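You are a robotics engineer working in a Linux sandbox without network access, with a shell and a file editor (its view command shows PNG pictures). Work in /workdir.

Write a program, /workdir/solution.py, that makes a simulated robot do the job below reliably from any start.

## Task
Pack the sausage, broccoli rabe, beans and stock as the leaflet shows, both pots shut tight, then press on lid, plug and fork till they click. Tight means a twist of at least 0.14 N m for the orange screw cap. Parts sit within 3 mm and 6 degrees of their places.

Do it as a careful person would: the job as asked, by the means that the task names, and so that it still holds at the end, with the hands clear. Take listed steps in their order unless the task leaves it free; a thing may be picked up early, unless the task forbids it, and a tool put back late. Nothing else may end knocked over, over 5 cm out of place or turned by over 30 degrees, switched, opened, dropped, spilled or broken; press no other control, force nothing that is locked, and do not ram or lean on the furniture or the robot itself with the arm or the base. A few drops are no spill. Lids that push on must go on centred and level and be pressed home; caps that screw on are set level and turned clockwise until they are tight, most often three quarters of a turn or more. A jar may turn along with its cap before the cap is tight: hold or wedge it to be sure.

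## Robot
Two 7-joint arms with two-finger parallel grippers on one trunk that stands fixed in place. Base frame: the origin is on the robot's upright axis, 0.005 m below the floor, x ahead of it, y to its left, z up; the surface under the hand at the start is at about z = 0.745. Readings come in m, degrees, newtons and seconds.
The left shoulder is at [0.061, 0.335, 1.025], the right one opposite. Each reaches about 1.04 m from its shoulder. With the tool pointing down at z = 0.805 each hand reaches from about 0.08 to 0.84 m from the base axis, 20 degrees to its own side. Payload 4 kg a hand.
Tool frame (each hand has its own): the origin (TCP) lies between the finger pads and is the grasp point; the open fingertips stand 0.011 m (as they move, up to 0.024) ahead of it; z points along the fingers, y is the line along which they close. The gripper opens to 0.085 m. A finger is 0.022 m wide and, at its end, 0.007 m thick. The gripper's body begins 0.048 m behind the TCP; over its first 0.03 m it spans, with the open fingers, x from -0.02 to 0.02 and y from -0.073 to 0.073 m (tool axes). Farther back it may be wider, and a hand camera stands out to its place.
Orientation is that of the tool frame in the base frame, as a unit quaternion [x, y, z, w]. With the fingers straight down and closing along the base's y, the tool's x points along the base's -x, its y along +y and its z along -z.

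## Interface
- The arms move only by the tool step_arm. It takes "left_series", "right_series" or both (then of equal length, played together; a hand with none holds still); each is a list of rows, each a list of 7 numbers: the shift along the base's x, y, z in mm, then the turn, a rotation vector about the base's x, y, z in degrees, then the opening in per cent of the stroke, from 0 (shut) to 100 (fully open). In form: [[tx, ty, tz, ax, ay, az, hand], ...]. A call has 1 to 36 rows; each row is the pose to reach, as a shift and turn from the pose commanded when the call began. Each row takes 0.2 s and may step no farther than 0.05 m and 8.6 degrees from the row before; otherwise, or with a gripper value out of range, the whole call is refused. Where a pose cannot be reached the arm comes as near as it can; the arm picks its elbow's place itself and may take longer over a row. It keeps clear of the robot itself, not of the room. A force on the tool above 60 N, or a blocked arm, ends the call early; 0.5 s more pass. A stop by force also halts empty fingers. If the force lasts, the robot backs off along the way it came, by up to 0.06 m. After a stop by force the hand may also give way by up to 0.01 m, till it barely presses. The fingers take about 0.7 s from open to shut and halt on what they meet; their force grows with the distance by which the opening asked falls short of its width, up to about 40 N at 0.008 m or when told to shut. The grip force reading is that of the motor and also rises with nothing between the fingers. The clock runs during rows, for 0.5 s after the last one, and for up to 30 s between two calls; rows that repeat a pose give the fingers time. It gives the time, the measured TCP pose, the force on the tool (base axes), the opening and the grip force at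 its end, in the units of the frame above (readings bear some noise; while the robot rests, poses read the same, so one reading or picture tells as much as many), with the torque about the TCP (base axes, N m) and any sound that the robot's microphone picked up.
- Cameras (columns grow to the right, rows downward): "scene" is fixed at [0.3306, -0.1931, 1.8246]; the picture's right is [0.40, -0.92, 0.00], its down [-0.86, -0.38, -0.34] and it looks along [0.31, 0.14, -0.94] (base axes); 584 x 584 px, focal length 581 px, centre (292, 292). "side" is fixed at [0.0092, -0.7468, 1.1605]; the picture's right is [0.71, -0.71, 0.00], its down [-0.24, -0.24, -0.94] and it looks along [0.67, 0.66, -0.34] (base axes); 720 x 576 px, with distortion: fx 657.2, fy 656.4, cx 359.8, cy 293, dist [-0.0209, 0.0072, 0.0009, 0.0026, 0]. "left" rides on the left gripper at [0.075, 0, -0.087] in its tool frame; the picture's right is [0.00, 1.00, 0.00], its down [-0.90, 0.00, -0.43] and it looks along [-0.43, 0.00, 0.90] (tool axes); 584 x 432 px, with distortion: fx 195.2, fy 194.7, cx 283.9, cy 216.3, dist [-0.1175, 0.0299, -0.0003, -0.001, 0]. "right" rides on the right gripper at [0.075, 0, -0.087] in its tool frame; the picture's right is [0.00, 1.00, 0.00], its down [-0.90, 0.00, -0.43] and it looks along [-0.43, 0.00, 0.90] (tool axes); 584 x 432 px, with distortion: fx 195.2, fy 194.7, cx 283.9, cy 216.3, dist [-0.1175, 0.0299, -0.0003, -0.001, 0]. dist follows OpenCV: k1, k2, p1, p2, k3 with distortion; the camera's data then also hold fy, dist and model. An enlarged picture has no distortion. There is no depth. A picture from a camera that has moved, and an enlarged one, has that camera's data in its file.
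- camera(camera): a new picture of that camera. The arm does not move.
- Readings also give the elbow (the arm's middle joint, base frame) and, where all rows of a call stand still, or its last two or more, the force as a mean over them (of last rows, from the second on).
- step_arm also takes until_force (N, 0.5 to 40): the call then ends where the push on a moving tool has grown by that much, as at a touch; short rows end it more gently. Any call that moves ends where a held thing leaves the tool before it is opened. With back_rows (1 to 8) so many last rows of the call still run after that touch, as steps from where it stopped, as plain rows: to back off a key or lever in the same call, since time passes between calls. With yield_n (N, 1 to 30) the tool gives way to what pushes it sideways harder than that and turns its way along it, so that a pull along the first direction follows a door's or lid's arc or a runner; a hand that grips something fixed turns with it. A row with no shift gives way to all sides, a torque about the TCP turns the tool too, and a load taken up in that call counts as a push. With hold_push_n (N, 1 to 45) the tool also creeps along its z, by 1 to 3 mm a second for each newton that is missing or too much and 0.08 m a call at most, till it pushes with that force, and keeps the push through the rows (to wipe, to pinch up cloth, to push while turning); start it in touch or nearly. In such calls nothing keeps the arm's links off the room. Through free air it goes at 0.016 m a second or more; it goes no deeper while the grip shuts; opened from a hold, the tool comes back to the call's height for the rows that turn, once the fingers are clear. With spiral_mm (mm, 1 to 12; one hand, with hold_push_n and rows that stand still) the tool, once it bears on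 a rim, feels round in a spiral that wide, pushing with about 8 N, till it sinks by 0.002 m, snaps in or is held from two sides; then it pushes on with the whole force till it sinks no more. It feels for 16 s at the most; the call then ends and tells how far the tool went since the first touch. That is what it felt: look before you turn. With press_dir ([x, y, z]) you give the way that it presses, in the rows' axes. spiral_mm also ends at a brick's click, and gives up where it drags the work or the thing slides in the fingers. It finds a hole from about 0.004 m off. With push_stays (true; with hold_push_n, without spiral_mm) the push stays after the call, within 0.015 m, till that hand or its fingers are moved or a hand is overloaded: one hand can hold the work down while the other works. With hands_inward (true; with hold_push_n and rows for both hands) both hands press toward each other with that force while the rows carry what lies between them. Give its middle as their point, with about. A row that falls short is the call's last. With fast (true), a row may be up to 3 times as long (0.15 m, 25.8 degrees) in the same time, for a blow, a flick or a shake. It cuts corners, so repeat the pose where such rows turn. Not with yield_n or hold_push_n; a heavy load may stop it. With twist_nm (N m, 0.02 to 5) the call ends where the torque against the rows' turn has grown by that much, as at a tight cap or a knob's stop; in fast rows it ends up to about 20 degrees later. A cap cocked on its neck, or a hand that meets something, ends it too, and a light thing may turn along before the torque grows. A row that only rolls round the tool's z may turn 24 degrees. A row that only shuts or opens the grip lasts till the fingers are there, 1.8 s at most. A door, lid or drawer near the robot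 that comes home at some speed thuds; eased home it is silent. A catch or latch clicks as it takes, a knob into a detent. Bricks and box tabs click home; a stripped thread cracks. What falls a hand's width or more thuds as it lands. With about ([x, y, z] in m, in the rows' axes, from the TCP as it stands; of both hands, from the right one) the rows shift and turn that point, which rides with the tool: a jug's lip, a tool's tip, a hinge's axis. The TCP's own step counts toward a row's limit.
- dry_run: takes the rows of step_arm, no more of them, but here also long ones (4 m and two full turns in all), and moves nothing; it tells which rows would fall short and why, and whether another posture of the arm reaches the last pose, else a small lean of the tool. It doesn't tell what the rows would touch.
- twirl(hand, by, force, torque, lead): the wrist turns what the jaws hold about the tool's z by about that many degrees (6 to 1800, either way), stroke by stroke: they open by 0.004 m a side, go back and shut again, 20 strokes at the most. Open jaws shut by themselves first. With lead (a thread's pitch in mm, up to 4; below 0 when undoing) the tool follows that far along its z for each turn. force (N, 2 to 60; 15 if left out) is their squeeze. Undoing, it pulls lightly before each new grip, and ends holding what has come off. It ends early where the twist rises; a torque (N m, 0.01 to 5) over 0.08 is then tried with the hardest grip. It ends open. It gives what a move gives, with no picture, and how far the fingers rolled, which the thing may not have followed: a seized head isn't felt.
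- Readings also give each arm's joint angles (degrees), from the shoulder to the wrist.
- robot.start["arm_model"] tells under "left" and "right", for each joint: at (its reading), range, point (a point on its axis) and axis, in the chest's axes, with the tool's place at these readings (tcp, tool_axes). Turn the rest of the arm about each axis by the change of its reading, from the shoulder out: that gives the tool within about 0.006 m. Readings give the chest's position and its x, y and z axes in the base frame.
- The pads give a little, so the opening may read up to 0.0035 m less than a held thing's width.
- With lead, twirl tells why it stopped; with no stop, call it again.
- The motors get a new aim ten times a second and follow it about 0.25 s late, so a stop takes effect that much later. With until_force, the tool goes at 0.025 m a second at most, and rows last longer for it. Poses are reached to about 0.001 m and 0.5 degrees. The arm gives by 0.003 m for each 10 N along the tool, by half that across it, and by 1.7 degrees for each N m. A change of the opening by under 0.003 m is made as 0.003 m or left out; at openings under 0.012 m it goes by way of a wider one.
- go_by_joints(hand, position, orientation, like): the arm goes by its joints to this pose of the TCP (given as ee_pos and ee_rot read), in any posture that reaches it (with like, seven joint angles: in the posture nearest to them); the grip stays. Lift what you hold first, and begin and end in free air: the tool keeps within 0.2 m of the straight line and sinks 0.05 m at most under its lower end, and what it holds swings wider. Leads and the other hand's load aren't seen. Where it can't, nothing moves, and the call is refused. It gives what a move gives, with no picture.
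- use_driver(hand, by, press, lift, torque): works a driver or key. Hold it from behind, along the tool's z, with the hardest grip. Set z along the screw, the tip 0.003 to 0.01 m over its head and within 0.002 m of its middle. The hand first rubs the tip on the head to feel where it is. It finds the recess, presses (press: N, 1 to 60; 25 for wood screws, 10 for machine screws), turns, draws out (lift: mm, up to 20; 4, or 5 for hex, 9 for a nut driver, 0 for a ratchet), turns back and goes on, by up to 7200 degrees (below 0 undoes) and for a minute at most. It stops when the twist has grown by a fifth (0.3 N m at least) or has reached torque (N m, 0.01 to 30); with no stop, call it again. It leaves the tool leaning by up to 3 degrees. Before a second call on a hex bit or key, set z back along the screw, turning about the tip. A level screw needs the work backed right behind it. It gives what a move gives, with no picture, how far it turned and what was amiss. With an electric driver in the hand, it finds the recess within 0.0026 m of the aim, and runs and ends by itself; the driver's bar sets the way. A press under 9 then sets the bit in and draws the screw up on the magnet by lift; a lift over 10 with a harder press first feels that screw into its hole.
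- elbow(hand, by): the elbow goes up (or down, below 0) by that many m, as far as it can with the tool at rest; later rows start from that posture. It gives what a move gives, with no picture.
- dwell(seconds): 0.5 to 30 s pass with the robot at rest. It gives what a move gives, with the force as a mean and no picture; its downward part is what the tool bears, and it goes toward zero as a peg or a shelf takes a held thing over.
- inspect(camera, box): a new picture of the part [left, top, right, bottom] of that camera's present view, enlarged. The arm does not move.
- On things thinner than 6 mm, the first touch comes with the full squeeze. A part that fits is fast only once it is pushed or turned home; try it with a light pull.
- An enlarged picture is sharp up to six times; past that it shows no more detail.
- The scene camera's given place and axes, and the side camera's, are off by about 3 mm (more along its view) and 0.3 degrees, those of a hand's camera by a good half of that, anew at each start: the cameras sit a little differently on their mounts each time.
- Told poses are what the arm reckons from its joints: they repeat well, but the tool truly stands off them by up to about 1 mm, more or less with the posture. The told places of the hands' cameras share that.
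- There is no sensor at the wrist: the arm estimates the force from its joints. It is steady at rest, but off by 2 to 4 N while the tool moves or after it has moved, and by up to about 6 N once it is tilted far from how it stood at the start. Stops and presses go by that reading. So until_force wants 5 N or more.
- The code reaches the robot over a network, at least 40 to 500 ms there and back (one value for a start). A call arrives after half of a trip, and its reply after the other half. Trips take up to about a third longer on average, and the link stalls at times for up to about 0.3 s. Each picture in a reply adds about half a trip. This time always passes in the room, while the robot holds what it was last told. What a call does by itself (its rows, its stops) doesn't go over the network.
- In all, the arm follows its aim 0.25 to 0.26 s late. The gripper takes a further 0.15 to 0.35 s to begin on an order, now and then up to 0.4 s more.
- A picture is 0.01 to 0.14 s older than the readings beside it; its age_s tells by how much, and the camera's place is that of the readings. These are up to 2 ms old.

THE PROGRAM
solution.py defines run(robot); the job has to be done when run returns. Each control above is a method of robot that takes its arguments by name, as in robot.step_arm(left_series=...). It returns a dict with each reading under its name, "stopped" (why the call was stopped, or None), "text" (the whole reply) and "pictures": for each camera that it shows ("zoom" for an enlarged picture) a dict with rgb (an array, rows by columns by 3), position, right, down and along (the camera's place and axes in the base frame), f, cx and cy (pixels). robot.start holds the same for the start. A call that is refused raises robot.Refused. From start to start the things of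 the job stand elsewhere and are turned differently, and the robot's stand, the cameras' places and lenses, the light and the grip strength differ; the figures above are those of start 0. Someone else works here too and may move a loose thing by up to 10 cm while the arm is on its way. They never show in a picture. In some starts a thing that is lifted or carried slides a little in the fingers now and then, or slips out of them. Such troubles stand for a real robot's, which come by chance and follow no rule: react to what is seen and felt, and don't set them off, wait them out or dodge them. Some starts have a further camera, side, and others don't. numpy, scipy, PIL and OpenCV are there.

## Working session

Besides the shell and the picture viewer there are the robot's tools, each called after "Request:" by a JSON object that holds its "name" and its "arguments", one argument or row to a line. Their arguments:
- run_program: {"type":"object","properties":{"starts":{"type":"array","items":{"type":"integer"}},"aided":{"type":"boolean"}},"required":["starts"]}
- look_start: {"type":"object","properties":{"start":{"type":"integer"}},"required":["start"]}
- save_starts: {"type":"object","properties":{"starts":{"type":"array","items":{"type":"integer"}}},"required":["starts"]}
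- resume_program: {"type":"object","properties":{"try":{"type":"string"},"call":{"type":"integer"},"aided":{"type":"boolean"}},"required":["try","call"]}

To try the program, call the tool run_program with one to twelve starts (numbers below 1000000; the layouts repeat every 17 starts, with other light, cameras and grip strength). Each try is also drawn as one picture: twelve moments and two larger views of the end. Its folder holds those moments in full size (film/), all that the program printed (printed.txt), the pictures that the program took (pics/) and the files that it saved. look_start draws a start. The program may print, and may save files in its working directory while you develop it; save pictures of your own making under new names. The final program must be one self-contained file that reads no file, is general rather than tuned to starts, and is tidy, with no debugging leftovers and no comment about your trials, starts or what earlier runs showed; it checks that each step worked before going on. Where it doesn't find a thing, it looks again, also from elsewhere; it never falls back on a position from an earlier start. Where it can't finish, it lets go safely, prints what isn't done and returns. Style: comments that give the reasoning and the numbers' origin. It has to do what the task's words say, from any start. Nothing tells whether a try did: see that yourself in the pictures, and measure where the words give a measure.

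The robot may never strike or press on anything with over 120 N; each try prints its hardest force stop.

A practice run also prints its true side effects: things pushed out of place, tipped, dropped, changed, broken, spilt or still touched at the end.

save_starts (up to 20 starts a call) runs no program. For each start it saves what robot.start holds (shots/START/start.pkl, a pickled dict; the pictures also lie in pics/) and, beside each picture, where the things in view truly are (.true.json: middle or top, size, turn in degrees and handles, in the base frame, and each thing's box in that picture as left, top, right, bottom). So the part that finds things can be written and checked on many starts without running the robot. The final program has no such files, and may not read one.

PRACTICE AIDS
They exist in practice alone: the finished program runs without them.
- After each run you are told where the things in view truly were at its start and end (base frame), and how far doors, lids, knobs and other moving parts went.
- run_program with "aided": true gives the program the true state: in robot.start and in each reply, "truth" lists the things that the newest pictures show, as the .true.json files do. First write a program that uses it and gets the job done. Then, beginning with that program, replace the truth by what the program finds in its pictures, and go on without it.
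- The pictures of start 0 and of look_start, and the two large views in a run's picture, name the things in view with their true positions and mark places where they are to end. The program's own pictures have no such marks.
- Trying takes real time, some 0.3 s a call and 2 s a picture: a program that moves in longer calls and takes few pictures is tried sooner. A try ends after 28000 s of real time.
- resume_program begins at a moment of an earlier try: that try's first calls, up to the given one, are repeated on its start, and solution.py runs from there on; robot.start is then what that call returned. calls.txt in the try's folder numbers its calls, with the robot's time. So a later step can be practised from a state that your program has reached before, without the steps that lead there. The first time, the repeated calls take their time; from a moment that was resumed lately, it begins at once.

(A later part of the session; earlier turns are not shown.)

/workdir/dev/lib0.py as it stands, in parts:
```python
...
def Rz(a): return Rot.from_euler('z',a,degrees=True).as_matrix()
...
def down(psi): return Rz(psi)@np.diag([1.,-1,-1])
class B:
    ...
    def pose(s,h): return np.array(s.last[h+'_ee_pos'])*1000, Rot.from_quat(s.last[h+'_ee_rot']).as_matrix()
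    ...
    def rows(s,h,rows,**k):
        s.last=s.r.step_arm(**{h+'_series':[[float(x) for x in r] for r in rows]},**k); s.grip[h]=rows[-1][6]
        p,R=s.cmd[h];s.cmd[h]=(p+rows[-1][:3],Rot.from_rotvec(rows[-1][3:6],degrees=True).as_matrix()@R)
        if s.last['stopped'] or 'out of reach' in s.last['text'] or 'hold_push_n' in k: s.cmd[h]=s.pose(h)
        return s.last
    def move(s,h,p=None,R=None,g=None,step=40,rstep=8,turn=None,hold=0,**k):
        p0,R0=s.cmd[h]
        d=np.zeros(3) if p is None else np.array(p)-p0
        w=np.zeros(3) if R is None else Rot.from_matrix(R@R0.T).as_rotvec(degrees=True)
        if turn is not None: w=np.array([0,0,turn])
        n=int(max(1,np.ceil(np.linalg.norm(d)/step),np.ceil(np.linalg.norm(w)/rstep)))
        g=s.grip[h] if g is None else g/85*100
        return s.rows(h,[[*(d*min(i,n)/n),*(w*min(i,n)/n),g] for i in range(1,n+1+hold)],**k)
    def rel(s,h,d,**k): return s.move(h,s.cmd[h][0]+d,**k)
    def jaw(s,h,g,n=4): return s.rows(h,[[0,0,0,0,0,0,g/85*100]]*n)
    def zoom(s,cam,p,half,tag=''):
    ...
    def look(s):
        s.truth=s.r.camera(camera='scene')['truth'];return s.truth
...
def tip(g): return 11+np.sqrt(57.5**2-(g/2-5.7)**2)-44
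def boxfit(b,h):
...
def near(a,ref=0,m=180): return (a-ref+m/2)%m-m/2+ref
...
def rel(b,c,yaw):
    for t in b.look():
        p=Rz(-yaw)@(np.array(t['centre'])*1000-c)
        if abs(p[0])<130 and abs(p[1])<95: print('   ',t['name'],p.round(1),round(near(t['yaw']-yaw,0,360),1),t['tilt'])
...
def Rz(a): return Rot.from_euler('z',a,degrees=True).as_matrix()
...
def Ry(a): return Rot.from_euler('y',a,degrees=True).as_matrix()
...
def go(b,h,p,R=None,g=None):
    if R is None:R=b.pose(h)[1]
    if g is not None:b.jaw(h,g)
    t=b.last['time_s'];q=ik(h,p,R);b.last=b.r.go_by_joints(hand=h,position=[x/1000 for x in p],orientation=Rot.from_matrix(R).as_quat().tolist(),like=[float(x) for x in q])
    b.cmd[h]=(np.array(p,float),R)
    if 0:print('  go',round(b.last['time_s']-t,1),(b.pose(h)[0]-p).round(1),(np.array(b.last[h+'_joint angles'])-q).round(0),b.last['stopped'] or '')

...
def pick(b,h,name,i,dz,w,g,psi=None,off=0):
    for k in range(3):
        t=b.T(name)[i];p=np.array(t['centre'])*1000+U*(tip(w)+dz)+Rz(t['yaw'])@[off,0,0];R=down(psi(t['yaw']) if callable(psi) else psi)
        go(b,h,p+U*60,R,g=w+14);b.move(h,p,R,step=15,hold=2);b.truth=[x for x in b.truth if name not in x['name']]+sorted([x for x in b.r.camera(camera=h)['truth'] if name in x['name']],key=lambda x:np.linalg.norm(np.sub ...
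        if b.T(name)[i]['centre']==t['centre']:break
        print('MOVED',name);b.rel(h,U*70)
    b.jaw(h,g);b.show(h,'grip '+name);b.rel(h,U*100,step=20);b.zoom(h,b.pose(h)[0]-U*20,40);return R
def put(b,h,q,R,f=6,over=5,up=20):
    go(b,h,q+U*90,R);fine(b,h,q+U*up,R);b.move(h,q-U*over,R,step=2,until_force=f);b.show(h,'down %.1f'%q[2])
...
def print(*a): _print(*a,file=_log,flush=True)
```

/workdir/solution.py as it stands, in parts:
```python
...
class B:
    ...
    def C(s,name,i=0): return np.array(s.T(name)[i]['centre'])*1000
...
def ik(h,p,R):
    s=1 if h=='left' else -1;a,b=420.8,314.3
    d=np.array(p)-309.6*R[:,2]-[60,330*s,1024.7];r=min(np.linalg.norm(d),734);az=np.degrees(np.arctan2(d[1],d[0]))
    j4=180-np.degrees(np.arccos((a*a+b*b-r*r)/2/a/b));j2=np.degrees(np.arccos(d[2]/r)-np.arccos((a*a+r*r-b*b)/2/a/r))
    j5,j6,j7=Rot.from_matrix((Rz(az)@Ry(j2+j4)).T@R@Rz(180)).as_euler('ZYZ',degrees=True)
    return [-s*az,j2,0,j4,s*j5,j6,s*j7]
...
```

View /workdir/tmp/a.png

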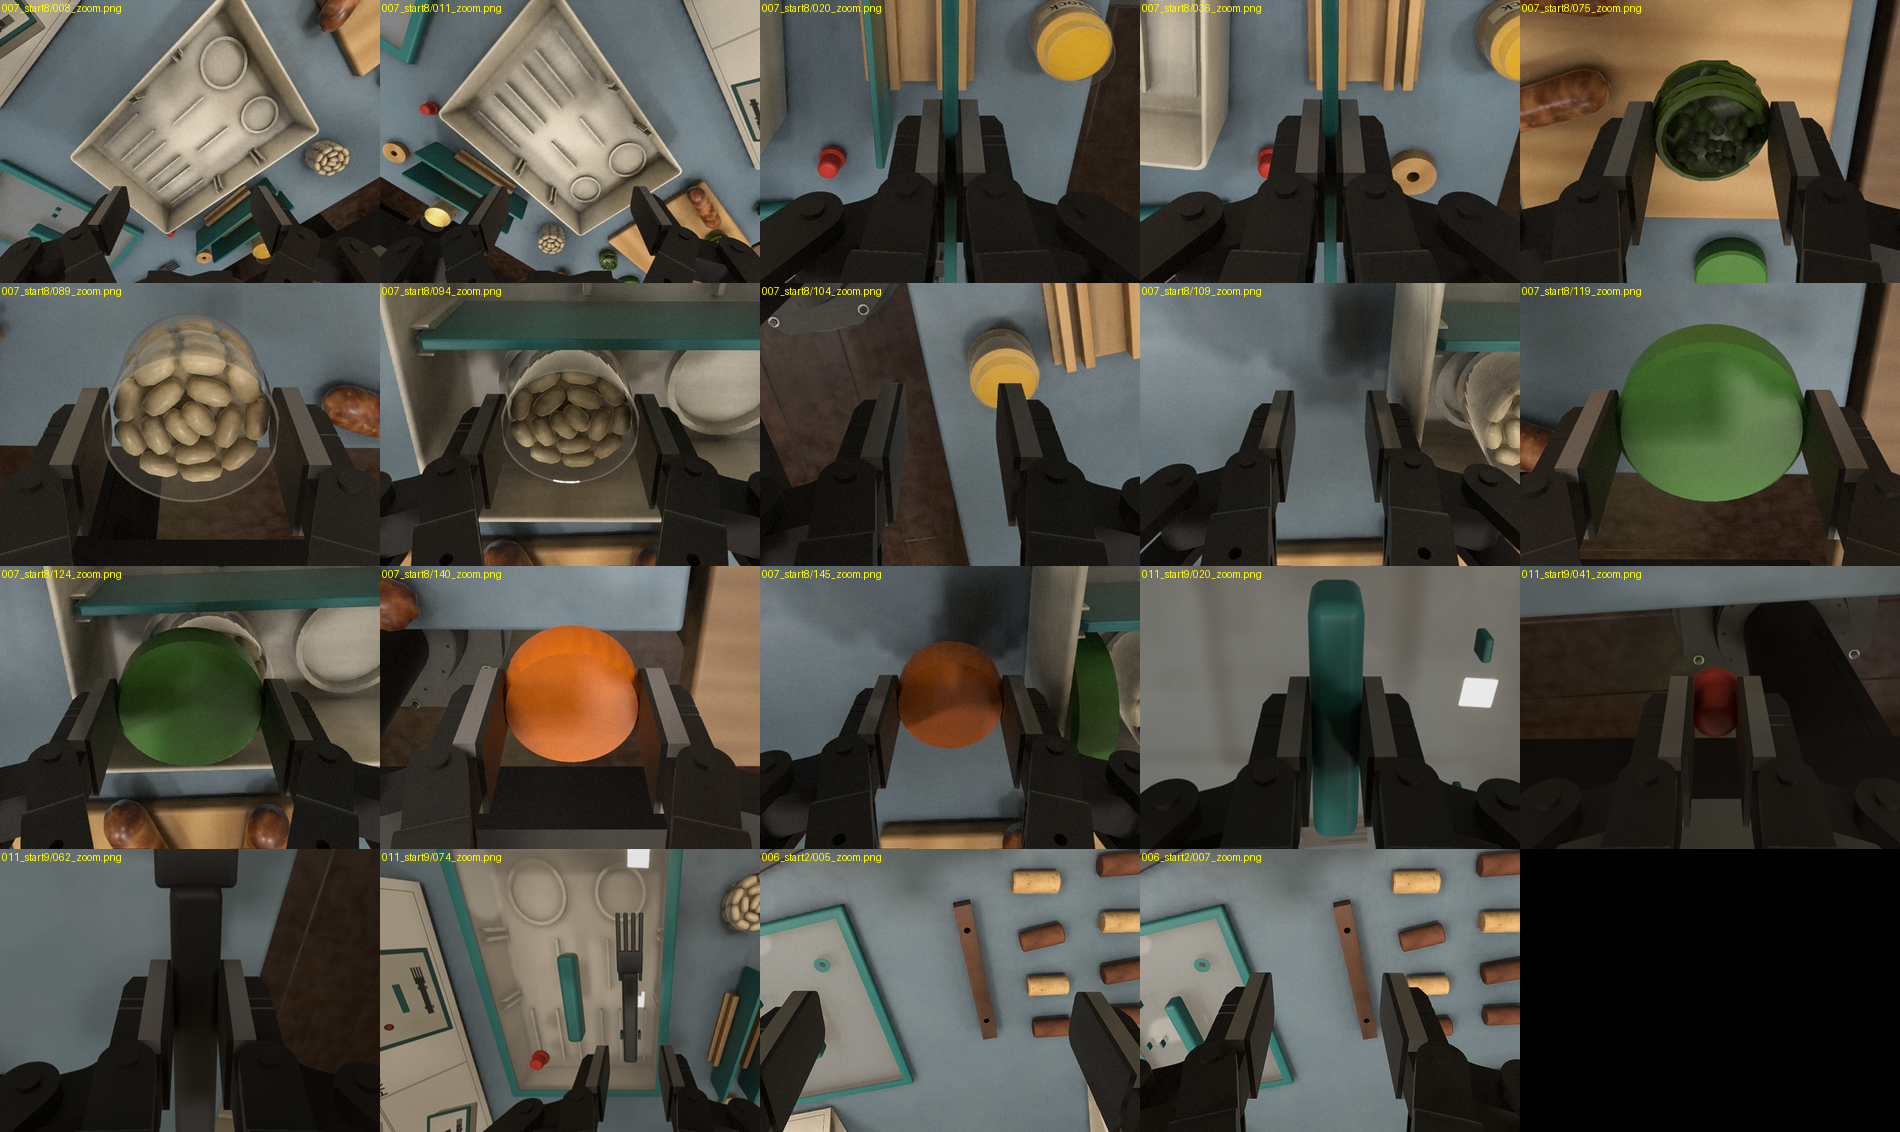

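```bash
cd /workdir && cat dev/lib0.py > solution.py && cat >> solution.py <<'E'
def run(robot):
    b=B(robot);k0=b.T('supper')[0]['yaw']
    b.move('left',[300,600,1000]);go(b,'right',[250,-650,1000],down(0));b.look()
    def dev(tag):
        p,R=b.pose(h);r=b.last;print(tag,'cmd',b.cmd[h][0].round(1),'d',(p-b.cmd[h][0]).round(2),Rot.from_matrix(R@b.cmd[h][1].T).as_rotvec(degrees=True).round(2),'F',r[h+'_wrist_force'],'M',r[h+'_moment'],r[h+'_joint angles'],r[h+'_finger_gap'],r['stopped'] or '',[l for l in r['text'].split('\n') if 'heard' in l or 'reach' in l])
    def press(f,P,R,n=4):
        for i in range(n):
            p,Rm=b.pose(h);d=P-p;d[2]=-np.clip((f-b.last[h+'_wrist_force'][2])/1.45,-8,8)
            b.move(h,b.cmd[h][0]+d,R@Rm.T@b.cmd[h][1],hold=2,step=4);dev('press%d'%f)
    def tr():
        T=robot.inspect(camera=h,box=[224,200,344,290])['truth'];print('    ',[(t['name'][:6],(np.array(t['centre'])*1000-c).round(),t['yaw'],t['tilt']) for t in T if 'stock' in t['name'] or 'orange' in t['name']])
    def turn(a,s=8,**k):
        n=int(np.ceil(abs(a)/s));b.rows(h,[[0,0,0,0,0,a*i/n,b.grip[h]] for i in range(1,n+1)]+[[0,0,0,0,0,a,b.grip[h]]]*2,**k)
    if k0==-94:
        h='right';c,yaw=boxfit(b,h);Rb=Rz(yaw);ps=near(yaw,50)
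        pick(b,h,'stock',0,11,35,29,80);put(b,h,c+Rb@[89,-42,26+11+tip(35)],down(ps),up=30);b.jaw(h,45);b.rel(h,U*100)
        pick(b,h,'orange',0,-3,42,35,0);put(b,h,c+Rb@[89,-42,4+44+2-10.5+tip(42)],down(ps+40),up=25);tr()
        P=c+Rb@[89,-42,43+tip(42)]
        for k,f in enumerate((6,6,6,6,6,15,25,35,35)):
            if k:b.move(h,P,down(ps+40),hold=2);dev('free');b.jaw(h,30);dev('shut')
            press(f,b.pose(h)[0],down(ps+40),1 if f<10 else 4)
            for i in range(2):turn(-40,8);dev('turn')
            tr();b.move(h,P,down(ps-40),g=None,hold=2);dev('unload');b.jaw(h,46);dev('open')
        b.rel(h,U*100);tr();go(b,'right',[250,-650,1000],down(0));rel(b,c,yaw)
        return
    h='left';go(b,'left',[350,450,1000],down(0));c,yaw=boxfit(b,h);Rb=Rz(yaw)
    if k0==-91:
        for P,R in(([500,520,0],down(0)),([600,650,0],down(90)),([700,650,0],down(0)),([800,650,0],Ry(-20)@down(0))):
            P=np.array(P)+U*(c[2]+26);go(b,h,P+U*40,R,g=0);b.move(h,P+U*8,R,hold=3);dev('free')
            for z in(0,8,16,24,32):b.move(h,P-U*z,R,hold=3,step=4);dev('z%d'%z)
            b.move(h,P+U*60,R)
        for r in(715,722,726,730,733):b.move(h,[60+r*.9,330+r*.4359,c[2]+40],down(0),hold=3);dev('r%d'%r)
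        return
    pick(b,h,'box lid',0,-1,14,0,near);put(b,h,c+Rb@[0,0,47+16+tip(14)],down(yaw),up=20,f=8)
    press(35,*b.pose(h),5);b.move(h,b.pose(h)[0],down(yaw))
    b.jaw(h,30);b.rel(h,U*100);rel(b,c,yaw)
    pick(b,h,'fork',0,-3,14,0,lambda a:a,off=-20);put(b,h,c+Rb@[-10,-52,59.5+3.5+tip(14)],down(yaw),up=15)
    press(40,*b.pose(h),6);b.move(h,b.pose(h)[0],down(yaw))
    b.jaw(h,30);b.rel(h,U*100);b.zoom(h,c+U*60,120)
    go(b,'left',[250,650,1000],down(0));rel(b,c,yaw)
E
```

```text
(no output)
```

Request:
{"name": "run_program", "arguments": {
  "starts": [3,9,1],
  "aided": true
}}

```text
start 3: the program ran to its end; ended at 215 s after 121 calls; force stops 0; side effects: none; picture: runs/012_start3/film.png
truly, at the start (base frame, m): supper box middle [0.607, 0.002, 0.773], turned -94.0 degrees; divider middle [0.419, 0.044, 0.773], turned -9.0 degrees; divider middle [0.459, 0.038, 0.773], turned -9.0 degrees; browned sausage middle [0.405, -0.342, 0.758], turned 127.0 degrees; broccoli rabe bundle middle [0.406, -0.199, 0.763], turned 54.0 degrees; browned sausage middle [0.545, -0.193, 0.77], turned 150.0 degrees; broccoli rabe bundle middle [0.707, -0.29, 0.759], turned -146.0 degrees; browned sausage middle [0.627, -0.255, 0.77], turned -90.0 degrees; broccoli rabe bundle middle [0.485, -0.291, 0.771], turned -90.0 degrees; white bean pot middle [0.35, -0.102, 0.763], turned 7.0 degrees; chicken stock pot middle [0.458, -0.101, 0.767], turned 158.0 degrees; green pot lid middle [0.361, -0.183, 0.753], turned -110.0 degrees; orange screw cap middle [0.391, -0.382, 0.753], turned -115.0 degrees; box lid middle [0.557, 0.281, 0.762], turned 89.0 degrees; vent plug middle [0.38, 0.38, 0.755], turned 131.0 degrees; travel fork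 middle [0.387, 0.281, 0.752], turned 80.0 degrees
truly, at the end (base frame, m): supper box middle [0.606, 0.0, 0.773], turned -95.0 degrees; divider middle [0.419, 0.044, 0.773], turned -9.0 degrees; divider middle [0.459, 0.038, 0.773], turned -9.0 degrees; browned sausage middle [0.411, -0.336, 0.758], turned 125.0 degrees; broccoli rabe bundle middle [0.406, -0.199, 0.763], turned 54.0 degrees; browned sausage middle [0.545, -0.193, 0.77], turned 150.0 degrees; broccoli rabe bundle middle [0.707, -0.29, 0.759], turned -146.0 degrees; browned sausage middle [0.627, -0.255, 0.77], turned -90.0 degrees; broccoli rabe bundle middle [0.485, -0.291, 0.771], turned -90.0 degrees; white bean pot middle [0.35, -0.102, 0.763], turned 7.0 degrees; chicken stock pot middle [0.557, -0.086, 0.771], turned -91.0 degrees; green pot lid middle [0.361, -0.183, 0.753], turned -110.0 degrees; orange screw cap middle [0.557, -0.086, 0.79], turned 35.0 degrees; box lid middle [0.557, 0.281, 0.762], turned 89.0 degrees; vent plug middle [0.38, 0.38, 0.755], turned 131.0 degrees; travel fork middle [0.387, 0.281, 0.752], turned 80.0 degrees

start 9: the program ran to its end; ended at 91 s after 49 calls; force stops 0; side effects: none; picture: runs/012_start9/film.png
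truly, at the start (base frame, m): supper box middle [0.579, 0.136, 0.763], turned -85.0 degrees; divider middle [0.36, 0.184, 0.763], turned 1.0 degrees; divider middle [0.4, 0.184, 0.763], turned 1.0 degrees; browned sausage middle [0.499, -0.127, 0.76], turned -117.0 degrees; broccoli rabe bundle middle [0.371, -0.101, 0.749], turned 158.0 degrees; browned sausage middle [0.599, -0.264, 0.755], turned -91.0 degrees; broccoli rabe bundle middle [0.412, -0.258, 0.749], turned 111.0 degrees; browned sausage middle [0.746, -0.191, 0.748], turned 59.0 degrees; broccoli rabe bundle middle [0.677, -0.054, 0.761], turned -66.0 degrees; white bean pot middle [0.421, 0.041, 0.753], turned 4.0 degrees; chicken stock pot middle [0.323, 0.022, 0.757], turned -16.0 degrees; green pot lid middle [0.396, -0.144, 0.743], turned 146.0 degrees; orange screw cap middle [0.354, -0.048, 0.743], turned 139.0 degrees; box lid middle [0.542, 0.4, 0.752], turned 8.0 degrees; vent plug middle [0.313, 0.152, 0.745], turned 24.0 degrees; travel fork middle [0.338, 0.416, 0.742], turned -76.0 degrees
truly, at the end (base frame, m): supper box middle [0.579, 0.136, 0.763], turned -84.0 degrees; divider middle [0.36, 0.184, 0.763], turned 1.0 degrees; divider middle [0.4, 0.184, 0.763], turned 1.0 degrees; browned sausage middle [0.499, -0.127, 0.76], turned -117.0 degrees; broccoli rabe bundle middle [0.371, -0.101, 0.749], turned 158.0 degrees; browned sausage middle [0.599, -0.264, 0.755], turned -91.0 degrees; broccoli rabe bundle middle [0.412, -0.258, 0.749], turned 111.0 degrees; browned sausage middle [0.746, -0.191, 0.748], turned 59.0 degrees; broccoli rabe bundle middle [0.677, -0.054, 0.761], turned -66.0 degrees; white bean pot middle [0.421, 0.041, 0.753], turned 4.0 degrees; chicken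 stock pot middle [0.323, 0.022, 0.757], turned -16.0 degrees; green pot lid middle [0.396, -0.144, 0.743], turned 146.0 degrees; orange screw cap middle [0.354, -0.048, 0.743], turned 139.0 degrees; box lid middle [0.579, 0.136, 0.8], turned -84.0 degrees; vent plug middle [0.313, 0.152, 0.745], turned 24.0 degrees; travel fork middle [0.528, 0.121, 0.802], turned -85.0 degrees

start 1: the program crashed; ended at 18 s after 5 calls; force stops 0; side effects: none; picture: runs/012_start1/film.png
truly, at the start (base frame, m): supper box middle [0.746, 0.083, 0.759], turned -91.0 degrees; divider middle [0.537, 0.128, 0.759], turned -2.0 degrees; divider middle [0.577, 0.127, 0.759], turned -2.0 degrees; browned sausage middle [0.654, -0.27, 0.755], turned -96.0 degrees; broccoli rabe bundle middle [0.596, -0.172, 0.749], turned 77.0 degrees; browned sausage middle [0.564, -0.273, 0.743], turned -178.0 degrees; broccoli rabe bundle middle [0.72, -0.081, 0.75], turned -173.0 degrees; browned sausage middle [0.851, -0.291, 0.743], turned -107.0 degrees; broccoli rabe bundle middle [0.716, -0.158, 0.757], turned 133.0 degrees; white bean pot middle [0.502, -0.001, 0.749], turned -179.0 degrees; chicken stock pot middle [0.562, -0.085, 0.753], turned -176.0 degrees; green pot lid middle [0.557, -0.204, 0.738], turned 174.0 degrees; orange screw cap middle [0.5, -0.13, 0.738], turned -91.0 degrees; box lid middle [0.695, 0.334, 0.748], turned -2.0 degrees; vent plug middle [0.47, 0.277, 0.739], turned -117.0 degrees; travel fork middle [0.502, 0.394, 0.737], turned -87.0 degrees
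truly, at the end (base frame, m): supper box middle [0.746, 0.083, 0.759], turned -91.0 degrees; divider middle [0.537, 0.128, 0.759], turned -2.0 degrees; divider middle [0.577, 0.127, 0.759], turned -2.0 degrees; browned sausage middle [0.654, -0.27, 0.755], turned -96.0 degrees; broccoli rabe bundle middle [0.596, -0.172, 0.749], turned 77.0 degrees; browned sausage middle [0.564, -0.273, 0.743], turned -178.0 degrees; broccoli rabe bundle middle [0.72, -0.081, 0.75], turned -173.0 degrees; browned sausage middle [0.851, -0.291, 0.743], turned -107.0 degrees; broccoli rabe bundle middle [0.716, -0.158, 0.757], turned 133.0 degrees; white bean pot middle [0.502, -0.001, 0.749], turned -179.0 degrees; chicken stock pot middle [0.562, -0.085, 0.753], turned -176.0 degrees; green pot lid middle [0.557, -0.204, 0.738], turned 174.0 degrees; orange screw cap middle [0.5, -0.13, 0.738], turned -91.0 degrees; box lid middle [0.695, 0.334, 0.748], turned -2.0 degrees; vent plug middle [0.47, 0.277, 0.739], turned -117.0 degrees; travel fork middle [0.502, 0.394, 0.737], turned -87.0 degrees
Traceback (most recent call last):
  File "solution.py", line 156, in run
    h='left';go(b,'left',[350,450,1000],down(0));c,yaw=boxfit(b,h);Rb=Rz(yaw)
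                                                       ~~~~~~^^^^^
  File "solution.py", line 50, in boxfit
    go(b,h,c+[0,0,170],down(a));V.append(b.zoom(h,c+[0,0,50],150)['pictures']['zoom'])
    ~~^^^^^^^^^^^^^^^^^^^^^^^^^
  File "solution.py", line 115, in go
    t=b.last['time_s'];q=ik(h,p,R);b.last=b.r.go_by_joints(hand=h,position=[x/1000 for x in p],orientation=Rot.from_matrix(R).as_quat().tolist(),like=[float(x) for x in q])
                                          ~~~~~~~~~~~~~~~~^^^^^^^^^^^^^^^^^^^^^^^^^^^^^^^^^^^^^^^^^^^^^^^^^^^^^^^^^^^^^^^^^^^^^^^^^^^^^^^^^^^^^^^^^^^^^^^^^^^^^^^^^^^^^^^^^^
Refused: it found no way there; nothing moved
```

```bash
cd /workdir && sed -E 's/\[-?[0-9.]+(, -?[0-9.]+){6}\]//; s/cmd \[[^]]*\] //' runs/012_start3/log.txt | tail -n +9 | grep -v -e '^shut' -e '^free'| cut -c1-190 | awk 'NR<16||NR>28'; echo; sed -E 's/\[-?[0-9.]+(, -?[0-9.]+){6}\]//; s/cmd \[[^]]*\] //' runs/012_start9/log.txt | tail -n +6| cut -c1-190
```

```text
  fine [-0.4 -0.3  0.1] [ 0.1  -0.05 -0.03]
down 806.9 right t 75.5 p [558.7 -83.8 814. ] psi 126.0 tilt 0.1 F [0.1, 0.3, 1.1] M [-0.16, 0.06, -0.02] gap 0.042 29.2 J  ['stopped in row 12 (right hand): the force on the tool changed by
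     [('chicke', array([-48., -85.,  26.]), 164.0, 0), ('orange', array([-48., -85.,  49.]), 11.0, 0)]
press6 d [0.   0.1  3.38] [ 0.05  0.1  -0.03] F [-0.7, -0.4, 5.9] M [-0.21, 0.17, -0.02]  0.042  []
turn d [0.9  0.3  3.08] [-0.08 -0.08  0.16] F [0.8, 1.0, 4.2] M [-0.37, 0.13, 0.1]  0.042  []
turn d [1.   0.6  2.78] [ 0.2  -0.17  0.02] F [-0.6, 0.5, 2.5] M [-0.01, 0.11, -0.16]  0.042  []
     [('chicke', array([-47., -85.,  26.]), 145.0, 0), ('orange', array([-47., -85.,  48.]), -68.0, 0)]
unload d [1.02 0.53 2.97] [ 0.2  -0.17  0.02] F [-0.8, 0.5, 2.5] M [-0.03, 0.08, -0.16]  0.042  []
open d [1.02 0.53 3.07] [ 0.2  -0.17  0.02] F [0.0, 0.9, -1.9] M [-0.08, 0.06, -0.17]  0.0459  []
press6 d [0.42 0.23 4.32] [-0.   -0.51  0.14] F [-2.1, -0.8, 7.4] M [-0.05, -0.07, -0.14]  0.0417  []
turn d [1.32 0.53 4.32] [-0.22 -0.45  0.22] F [-0.5, 0.3, 5.8] M [-0.21, -0.03, -0.06]  0.0417  []
turn d [1.42 0.13 4.02] [-0.13 -0.2   0.19] F [0.8, 0.7, 5.5] M [-0.31, 0.25, 0.01]  0.0417  []
     [('chicke', array([-47., -85.,  27.]), 141.0, 1), ('orange', array([-47., -86.,  48.]), -148.0, 1)]
unload d [ 0.32 -0.37 -0.43] [-0.2   0.17  0.12] F [1.8, -0.5, -0.5] M [-0.05, 0.2, -0.1]  0.0417  []
open d [ 0.32 -0.07 -0.43] [-0.41  0.08  0.12] F [1.4, 0.0, 0.2] M [-0.09, 0.31, -0.15]  0.0465  []
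turn d [0.72 0.13 4.78] [-0.08 -0.39  0.27] F [-2.3, -0.4, 5.5] M [-0.2, -0.17, -0.06]  0.0417  []
turn d [0.32 0.23 4.38] [-0.3  -0.26 -0.02] F [-2.6, -0.7, 8.8] M [-0.23, 0.08, -0.13]  0.0417  []
     [('chicke', array([-48., -85.,  26.]), 123.0, 0), ('orange', array([-48., -85.,  46.]), -27.0, 0)]
unload d [-0.28  0.03  0.07] [-0.04  0.11  0.27] F [0.3, 0.0, -1.4] M [-0.08, 0.12, -0.06]  0.0417  []
open d [-0.18  0.03  0.17] [-0.04  0.11 -0.03] F [1.6, -0.6, -1.2] M [-0.06, 0.35, -0.13]  0.0465  []
press15 d [0.72 0.73 7.77] [-0.   -0.51 -0.07] F [-4.0, -0.6, 12.0] M [-0.17, -0.23, -0.02]  0.0423  []
press15 d [1.62 1.23 9.84] [ 0.36 -0.57  0.15] F [-3.1, 0.7, 15.0] M [-0.15, -0.06, -0.14]  0.0423  []
press15 d [2.42 1.83 9.84] [ 0.51 -0.77  0.38] F [-1.4, 1.4, 14.1] M [-0.18, 0.05, -0.15]  0.042  []
press15 d [ 3.32  2.43 10.36] [ 0.61 -0.83  0.09] F [-0.8, 2.5, 14.7] M [-0.22, -0.15, -0.03]  0.042  []
turn d [3.12 2.33 9.96] [ 0.38 -0.77  0.21] F [-1.4, 3.4, 13.6] M [-0.27, -0.29, -0.11]  0.042  []
turn d [3.32 1.33 9.56] [ 0.09 -0.68  0.24] F [0.2, -0.7, 14.3] M [-0.23, -0.08, -0.04]  0.042  []
     [('chicke', array([-48., -86.,  26.]), 114.0, 0), ('orange', array([-48., -86.,  45.]), -109.0, 0)]
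unload d [-0.28 -0.77 -0.43] [ 0.02  0.26 -0.24] F [-1.0, 1.1, -0.8] M [-0.23, -0.05, -0.06]  0.042  []
open d [ 0.02  0.43 -0.23] [-0.41  0.08 -0.24] F [0.1, 0.5, -0.3] M [-0.04, 0.09, 0.0]  0.0459  []
press25 d [0.42 0.63 8.17] [ 0.05 -0.15  0.14] F [-3.3, -0.3, 12.8] M [-0.46, 0.26, -0.23]  0.042  []
press25 d [ 1.02  0.93 12.97] [-0.11 -0.46  0.  ] F [-6.3, -2.7, 22.3] M [-0.29, 0.03, -0.08]  0.042  []
press25 d [ 1.92  1.03 13.43] [-0.   -0.51 -0.29] F [-5.0, -0.2, 20.3] M [-0.41, 0.12, -0.1]  0.042  []
press25 d [ 3.02  1.03 13.98] [ 0.2  -0.62 -0.22] F [-4.8, -0.5, 21.1] M [-0.4, 0.02, -0.11]  0.042  []
turn d [ 3.02  1.03 11.28] [-0.02 -0.73  0.19] F [-1.4, -1.3, 15.5] M [-0.06, 0.15, -0.05]  0.0412  []
turn d [ 3.12  1.33 11.18] [ 0.07 -0.84  0.34] F [-2.1, -0.4, 17.0] M [-0.14, -0.02, 0.02]  0.0412  []
     [('chicke', array([-47., -85.,  26.]), 51.0, 0), ('orange', array([-47., -85.,  45.]), -180.0, 0)]
unload d [-0.48  0.43 -0.53] [-0.15  0.06  0.12] F [-1.0, 1.4, -0.1] M [-0.25, -0.17, -0.06]  0.0412  []
open d [-0.48  0.33 -0.43] [-0.15  0.06  0.12] F [-1.2, 1.4, 0.1] M [-0.26, -0.19, -0.05]  0.0459  []
press35 d [ 0.62 -0.07  7.47] [-0.   -0.51  0.09] F [-4.2, -3.1, 11.2] M [0.07, -0.12, -0.06]  0.0423  []
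press35 d [ 1.02  0.03 13.67] [-0.26 -0.51 -0.05] F [-5.3, -3.8, 19.8] M [-0.17, 0.19, 0.05]  0.0423  []
press35 d [ 1.52  0.23 13.47] [-0.05 -0.36 -0.19] F [-4.4, -3.8, 22.1] M [-0.12, -0.01, -0.01]  0.042  []
press35 d [ 1.82  0.53 20.07] [-0.1  -0.2   0.04] F [-7.8, -4.4, 33.1] M [-0.25, 0.27, 0.08]  0.042  []
turn d [ 2.52  0.73 12.27] [ 0.05 -0.25  0.13] F [-2.8, -1.1, 17.1] M [-0.27, 0.09, 0.11]  0.042  []
turn d [ 2.22  1.53 12.07] [ 0.48 -0.52  0.19] F [-3.9, 0.6, 19.1] M [-0.25, 0.02, -0.03]  0.042  []
     [('chicke', array([-46., -84.,  26.]), -19.0, 0), ('orange', array([-46., -84.,  45.]), 110.0, 0)]
unload d [ 0.02  0.13 -0.13] [-0.09  0.21  0.38] F [0.0, 1.3, -1.6] M [-0.28, -0.06, -0.07]  0.042  []
open d [ 0.02  0.13 -0.13] [-0.09  0.21 -0.13] F [-1.0, 0.9, -1.3] M [-0.1, -0.19, -0.1]  0.0456  []
press35 d [0.42 0.13 7.57] [ 0.25 -0.26 -0.07] F [-2.4, -1.4, 12.9] M [-0.21, 0.1, -0.02]  0.042  []
press35 d [ 0.62  0.83 13.17] [-0.1  -0.46  0.41] F [-6.7, -3.6, 21.3] M [-0.05, 0.02, 0.13]  0.0417  []
press35 d [ 1.42  1.73 13.37] [-0.06 -0.61  0.37] F [-7.0, 0.6, 23.2] M [-0.49, -0.15, 0.07]  0.0412  []
press35 d [ 2.32  2.63 21.37] [ 0.09 -0.82  0.08] F [-9.5, -1.2, 35.7] M [-0.52, 0.04, 0.0]  0.0412  []
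turn d [ 2.12  2.53 20.47] [ 0.45 -0.55  0.37] F [-5.6, -3.4, 33.9] M [-0.14, 0.46, 0.18]  0.0417  []
turn d [ 2.72  2.43 20.27] [ 0.37 -0.63  0.5 ] F [-6.9, -0.4, 30.4] M [-0.53, -0.18, 0.07]  0.0417  []
     [('chicke', array([-46., -85.,  26.]), -90.0, 0), ('orange', array([-46., -85.,  45.]), 35.0, 0)]
unload d [ 0.02  0.03 -0.03] [ 0.15 -0.06  0.12] F [-2.0, 1.2, -0.4] M [-0.23, -0.31, -0.04]  0.0417  []
open d [ 0.32 -0.47  0.17] [-0.17 -0.2   0.12] F [-1.6, 1.4, 0.0] M [-0.31, -0.18, 0.02]  0.0465  []
     [('chicke', array([-50., -88.,  26.]), -91.0, 0), ('orange', array([-50., -88.,  45.]), 35.0, 0)]
    supper box [ 2.2 -0.6 28. ] -1.0 0
    chicken stock pot [ 91.4 -43.5  26. ] 3.0 0
    orange screw cap [ 91.4 -43.5  45. ] 129.0 0

down 822.5 left t 46.8 p [579.  135.9 824.8] psi -84.5 tilt 0.2 F [-0.2, 0.5, 2.2] M [-0.05, 0.06, 0.02] gap 0.014 28.3 J  ['stopped in row 13 (left hand): the force on the tool changed by a
press35 d [ 0.2 -0.3  7.8] [ 0.  0. -0.] F [-3.3, 1.7, 13.2] M [0.03, 0.23, 0.01]  0.014  []
press35 d [ 0.  -0.5 14.9] [ 0.02 -0.32  0.  ] F [-5.5, 3.8, 24.8] M [-0.03, 0.34, 0.23]  0.014  ['heard: snap']
press35 d [ 0.1  -0.8  21.83] [ 0.03 -0.65  0.  ] F [-10.1, 5.0, 36.4] M [-0.01, 0.46, 0.15]  0.014  []
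press35 d [ 0.8  -1.3  20.67] [-0.04 -0.89  0.  ] F [-7.6, 2.7, 34.4] M [0.09, 0.51, 0.03]  0.014  []
press35 d [ 1.6  -1.8  20.98] [-0.12 -0.98  0.  ] F [-7.2, 3.3, 33.3] M [-0.1, 0.24, 0.13]  0.014  []
    supper box [ 0.1  1.4 28. ] -0.3 0
    box lid [ 0.1  1.4 65. ] -0.3 0
grip fork left t 65.7 p [333.4 435.6 763.5] psi -76.0 tilt 0.3 F [1.1, 0.7, 2.1] M [-0.15, 0.05, 0.07] gap 0.014 28.7 J  
  fine [-0.1 -0.2 -0.2] [-0.25  0.07 -0.17]
down 822.5 left t 73.9 p [526.1 140.7 831.2] psi -84.9 tilt 0.3 F [0.9, 0.4, 2.3] M [0.07, 0.14, -0.03] gap 0.014 28.8 J  ['stopped in row 6 (left hand): the force on the tool changed by as 
press40 d [0.1 0.  0.2] [ 0.08 -0.08  0.  ] F [-0.1, 1.4, 2.0] M [-0.06, -0.11, -0.07]  0.014  ['heard: snap']
press40 d [0.2 0.  8.2] [ 0.17 -0.15  0.  ] F [-4.5, 3.3, 16.4] M [0.0, 0.02, -0.06]  0.014  []
press40 d [ 0.3  0.  16.2] [ 0.18 -0.48  0.09] F [-7.3, 5.4, 30.6] M [0.09, 0.16, -0.06]  0.014  []
press40 d [ 0.6   0.   21.28] [-0.05 -0.73  0.17] F [-10.3, 5.9, 40.3] M [-0.05, 0.16, -0.01]  0.014  []
press40 d [ 1.   -0.1  20.98] [-0.06 -0.57  0.25] F [-8.2, 6.4, 38.9] M [-0.15, 0.42, 0.01]  0.014  []
press40 d [ 1.5  -0.3  21.43] [-0.06 -0.41  0.34] F [-8.7, 6.5, 40.4] M [-0.1, 0.41, 0.02]  0.014  []
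    supper box [ 0.   0.4 28. ] 0.7 0
    box lid [ 0.   0.4 65. ] 0.7 0
    travel fork [ 10.3 -51.8  67. ] -0.3 0
```

```bash
cd /workdir && python3 - <<'E'
s=open('solution.py').read()
a=s.index("        for k,f in enumerate((6,6,6");b=s.index("    h='left';go(b,'left',[350")
s=s[:a]+'''        rad=P-[60,-330,0];rad[2]=0;rad/=np.linalg.norm(rad)
        for k,f in enumerate((8,8,8,8,8,8,8,16,24,32,40,40)):
            if k:b.move(h,P,down(ps+40),hold=1);b.jaw(h,25)
            b.move(h,(P if k else b.pose(h)[0])-(U+rad*.25)*f/1.6,hold=1)
            turn(-80,8);dev('turn %d'%f)
            tr();b.move(h,P,down(ps-40),g=None,hold=1)
            if k<11:b.jaw(h,46)
        b.rel(h,U*100);Q=np.array([450,0,1020.]);go(b,h,Q,down(-90))
        T=robot.inspect(camera=h,box=[224,200,344,290])['truth'];pc=np.array([t for t in T if 'stock' in t['name']][0]['centre'])*1000-U*9
        RL=np.array([[0,0,-1],[1,0,0],[0,-1,0.]]).T;print(np.linalg.det(RL),ik('left',pc,RL))
        go(b,'left',pc+[0,130,0],RL);b.move('left',pc+[0,8,0],RL,hold=2,step=20);b.jaw('left',25,6);tr()
        for i in range(22):
            turn(-3);dev('two');print('      L',b.last['left_moment'],b.last['left_wrist_force'],b.last['left_gripper_force']);tr()
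        b.jaw('left',85);b.rel('left',[0,130,0])
        return
'''+s[b:]
s=s.replace("c,yaw=boxfit(b,h);Rb=Rz(yaw)\n    if k0==-91:","c=b.C('supper')-U*28\n    if k0==-91:")
open('solution.py','w').write(s)
E
```

```text
(no output)
```

Request:
{"name": "run_program", "arguments": {
  "starts": [3,1],
  "aided": true
}}

```text
start 3: the program ran to its end; ended at 266 s after 169 calls; force stops 0; side effects: sb stock cap is still touched; picture: runs/013_start3/film.png
truly, at the start (base frame, m): supper box middle [0.607, 0.002, 0.773], turned -94.0 degrees; divider middle [0.419, 0.044, 0.773], turned -9.0 degrees; divider middle [0.459, 0.038, 0.773], turned -9.0 degrees; browned sausage middle [0.405, -0.342, 0.758], turned 127.0 degrees; broccoli rabe bundle middle [0.406, -0.199, 0.763], turned 54.0 degrees; browned sausage middle [0.545, -0.193, 0.77], turned 150.0 degrees; broccoli rabe bundle middle [0.707, -0.29, 0.759], turned -146.0 degrees; browned sausage middle [0.627, -0.255, 0.77], turned -90.0 degrees; broccoli rabe bundle middle [0.485, -0.291, 0.771], turned -90.0 degrees; white bean pot middle [0.35, -0.102, 0.763], turned 7.0 degrees; chicken stock pot middle [0.458, -0.101, 0.767], turned 158.0 degrees; green pot lid middle [0.361, -0.183, 0.753], turned -110.0 degrees; orange screw cap middle [0.391, -0.382, 0.753], turned -115.0 degrees; box lid middle [0.557, 0.281, 0.762], turned 89.0 degrees; vent plug middle [0.38, 0.38, 0.755], turned 131.0 degrees; travel fork middle [0.387, 0.281, 0.752], turned 80.0 degrees
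truly, at the end (base frame, m): supper box middle [0.606, 0.001, 0.773], turned -94.0 degrees; divider middle [0.419, 0.044, 0.773], turned -9.0 degrees; divider middle [0.459, 0.038, 0.773], turned -9.0 degrees; browned sausage middle [0.413, -0.335, 0.758], turned 132.0 degrees; broccoli rabe bundle middle [0.406, -0.199, 0.763], turned 54.0 degrees; browned sausage middle [0.545, -0.193, 0.77], turned 150.0 degrees; broccoli rabe bundle middle [0.707, -0.29, 0.759], turned -146.0 degrees; browned sausage middle [0.627, -0.255, 0.77], turned -90.0 degrees; broccoli rabe bundle middle [0.485, -0.291, 0.771], turned -90.0 degrees; white bean pot middle [0.35, -0.102, 0.763], turned 7.0 degrees; chicken stock pot middle [0.449, 0.0, 0.991], turned -137.0 degrees; green pot lid middle [0.361, -0.183, 0.753], turned -110.0 degrees; orange screw cap middle [0.449, 0.0, 1.01], turned -21.0 degrees; box lid middle [0.557, 0.281, 0.762], turned 89.0 degrees; vent plug middle [0.38, 0.38, 0.755], turned 131.0 degrees; travel fork middle [0.387, 0.281, 0.752], turned 80.0 degrees

start 1: the program ran to its end; ended at 88 s after 45 calls; force stops 0; side effects: ct pale0 was pushed out of place; ct dark3 was pushed out of place; picture: runs/013_start1/film.png
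truly, at the start (base frame, m): supper box middle [0.746, 0.083, 0.759], turned -91.0 degrees; divider middle [0.537, 0.128, 0.759], turned -2.0 degrees; divider middle [0.577, 0.127, 0.759], turned -2.0 degrees; browned sausage middle [0.654, -0.27, 0.755], turned -96.0 degrees; broccoli rabe bundle middle [0.596, -0.172, 0.749], turned 77.0 degrees; browned sausage middle [0.564, -0.273, 0.743], turned -178.0 degrees; broccoli rabe bundle middle [0.72, -0.081, 0.75], turned -173.0 degrees; browned sausage middle [0.851, -0.291, 0.743], turned -107.0 degrees; broccoli rabe bundle middle [0.716, -0.158, 0.757], turned 133.0 degrees; white bean pot middle [0.502, -0.001, 0.749], turned -179.0 degrees; chicken stock pot middle [0.562, -0.085, 0.753], turned -176.0 degrees; green pot lid middle [0.557, -0.204, 0.738], turned 174.0 degrees; orange screw cap middle [0.5, -0.13, 0.738], turned -91.0 degrees; box lid middle [0.695, 0.334, 0.748], turned -2.0 degrees; vent plug middle [0.47, 0.277, 0.739], turned -117.0 degrees; travel fork middle [0.502, 0.394, 0.737], turned -87.0 degrees
truly, at the end (base frame, m): supper box middle [0.746, 0.083, 0.759], turned -91.0 degrees; divider middle [0.537, 0.128, 0.759], turned -2.0 degrees; divider middle [0.577, 0.127, 0.759], turned -2.0 degrees; browned sausage middle [0.654, -0.27, 0.755], turned -96.0 degrees; broccoli rabe bundle middle [0.596, -0.172, 0.749], turned 77.0 degrees; browned sausage middle [0.564, -0.273, 0.743], turned -178.0 degrees; broccoli rabe bundle middle [0.72, -0.081, 0.75], turned -173.0 degrees; browned sausage middle [0.851, -0.291, 0.743], turned -107.0 degrees; broccoli rabe bundle middle [0.716, -0.158, 0.757], turned 133.0 degrees; white bean pot middle [0.502, -0.001, 0.749], turned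 -179.0 degrees; chicken stock pot middle [0.562, -0.085, 0.753], turned -176.0 degrees; green pot lid middle [0.557, -0.204, 0.738], turned 174.0 degrees; orange screw cap middle [0.5, -0.13, 0.738], turned -91.0 degrees; box lid middle [0.695, 0.334, 0.748], turned -2.0 degrees; vent plug middle [0.47, 0.277, 0.739], turned -117.0 degrees; travel fork middle [0.502, 0.394, 0.737], turned -87.0 degrees
```

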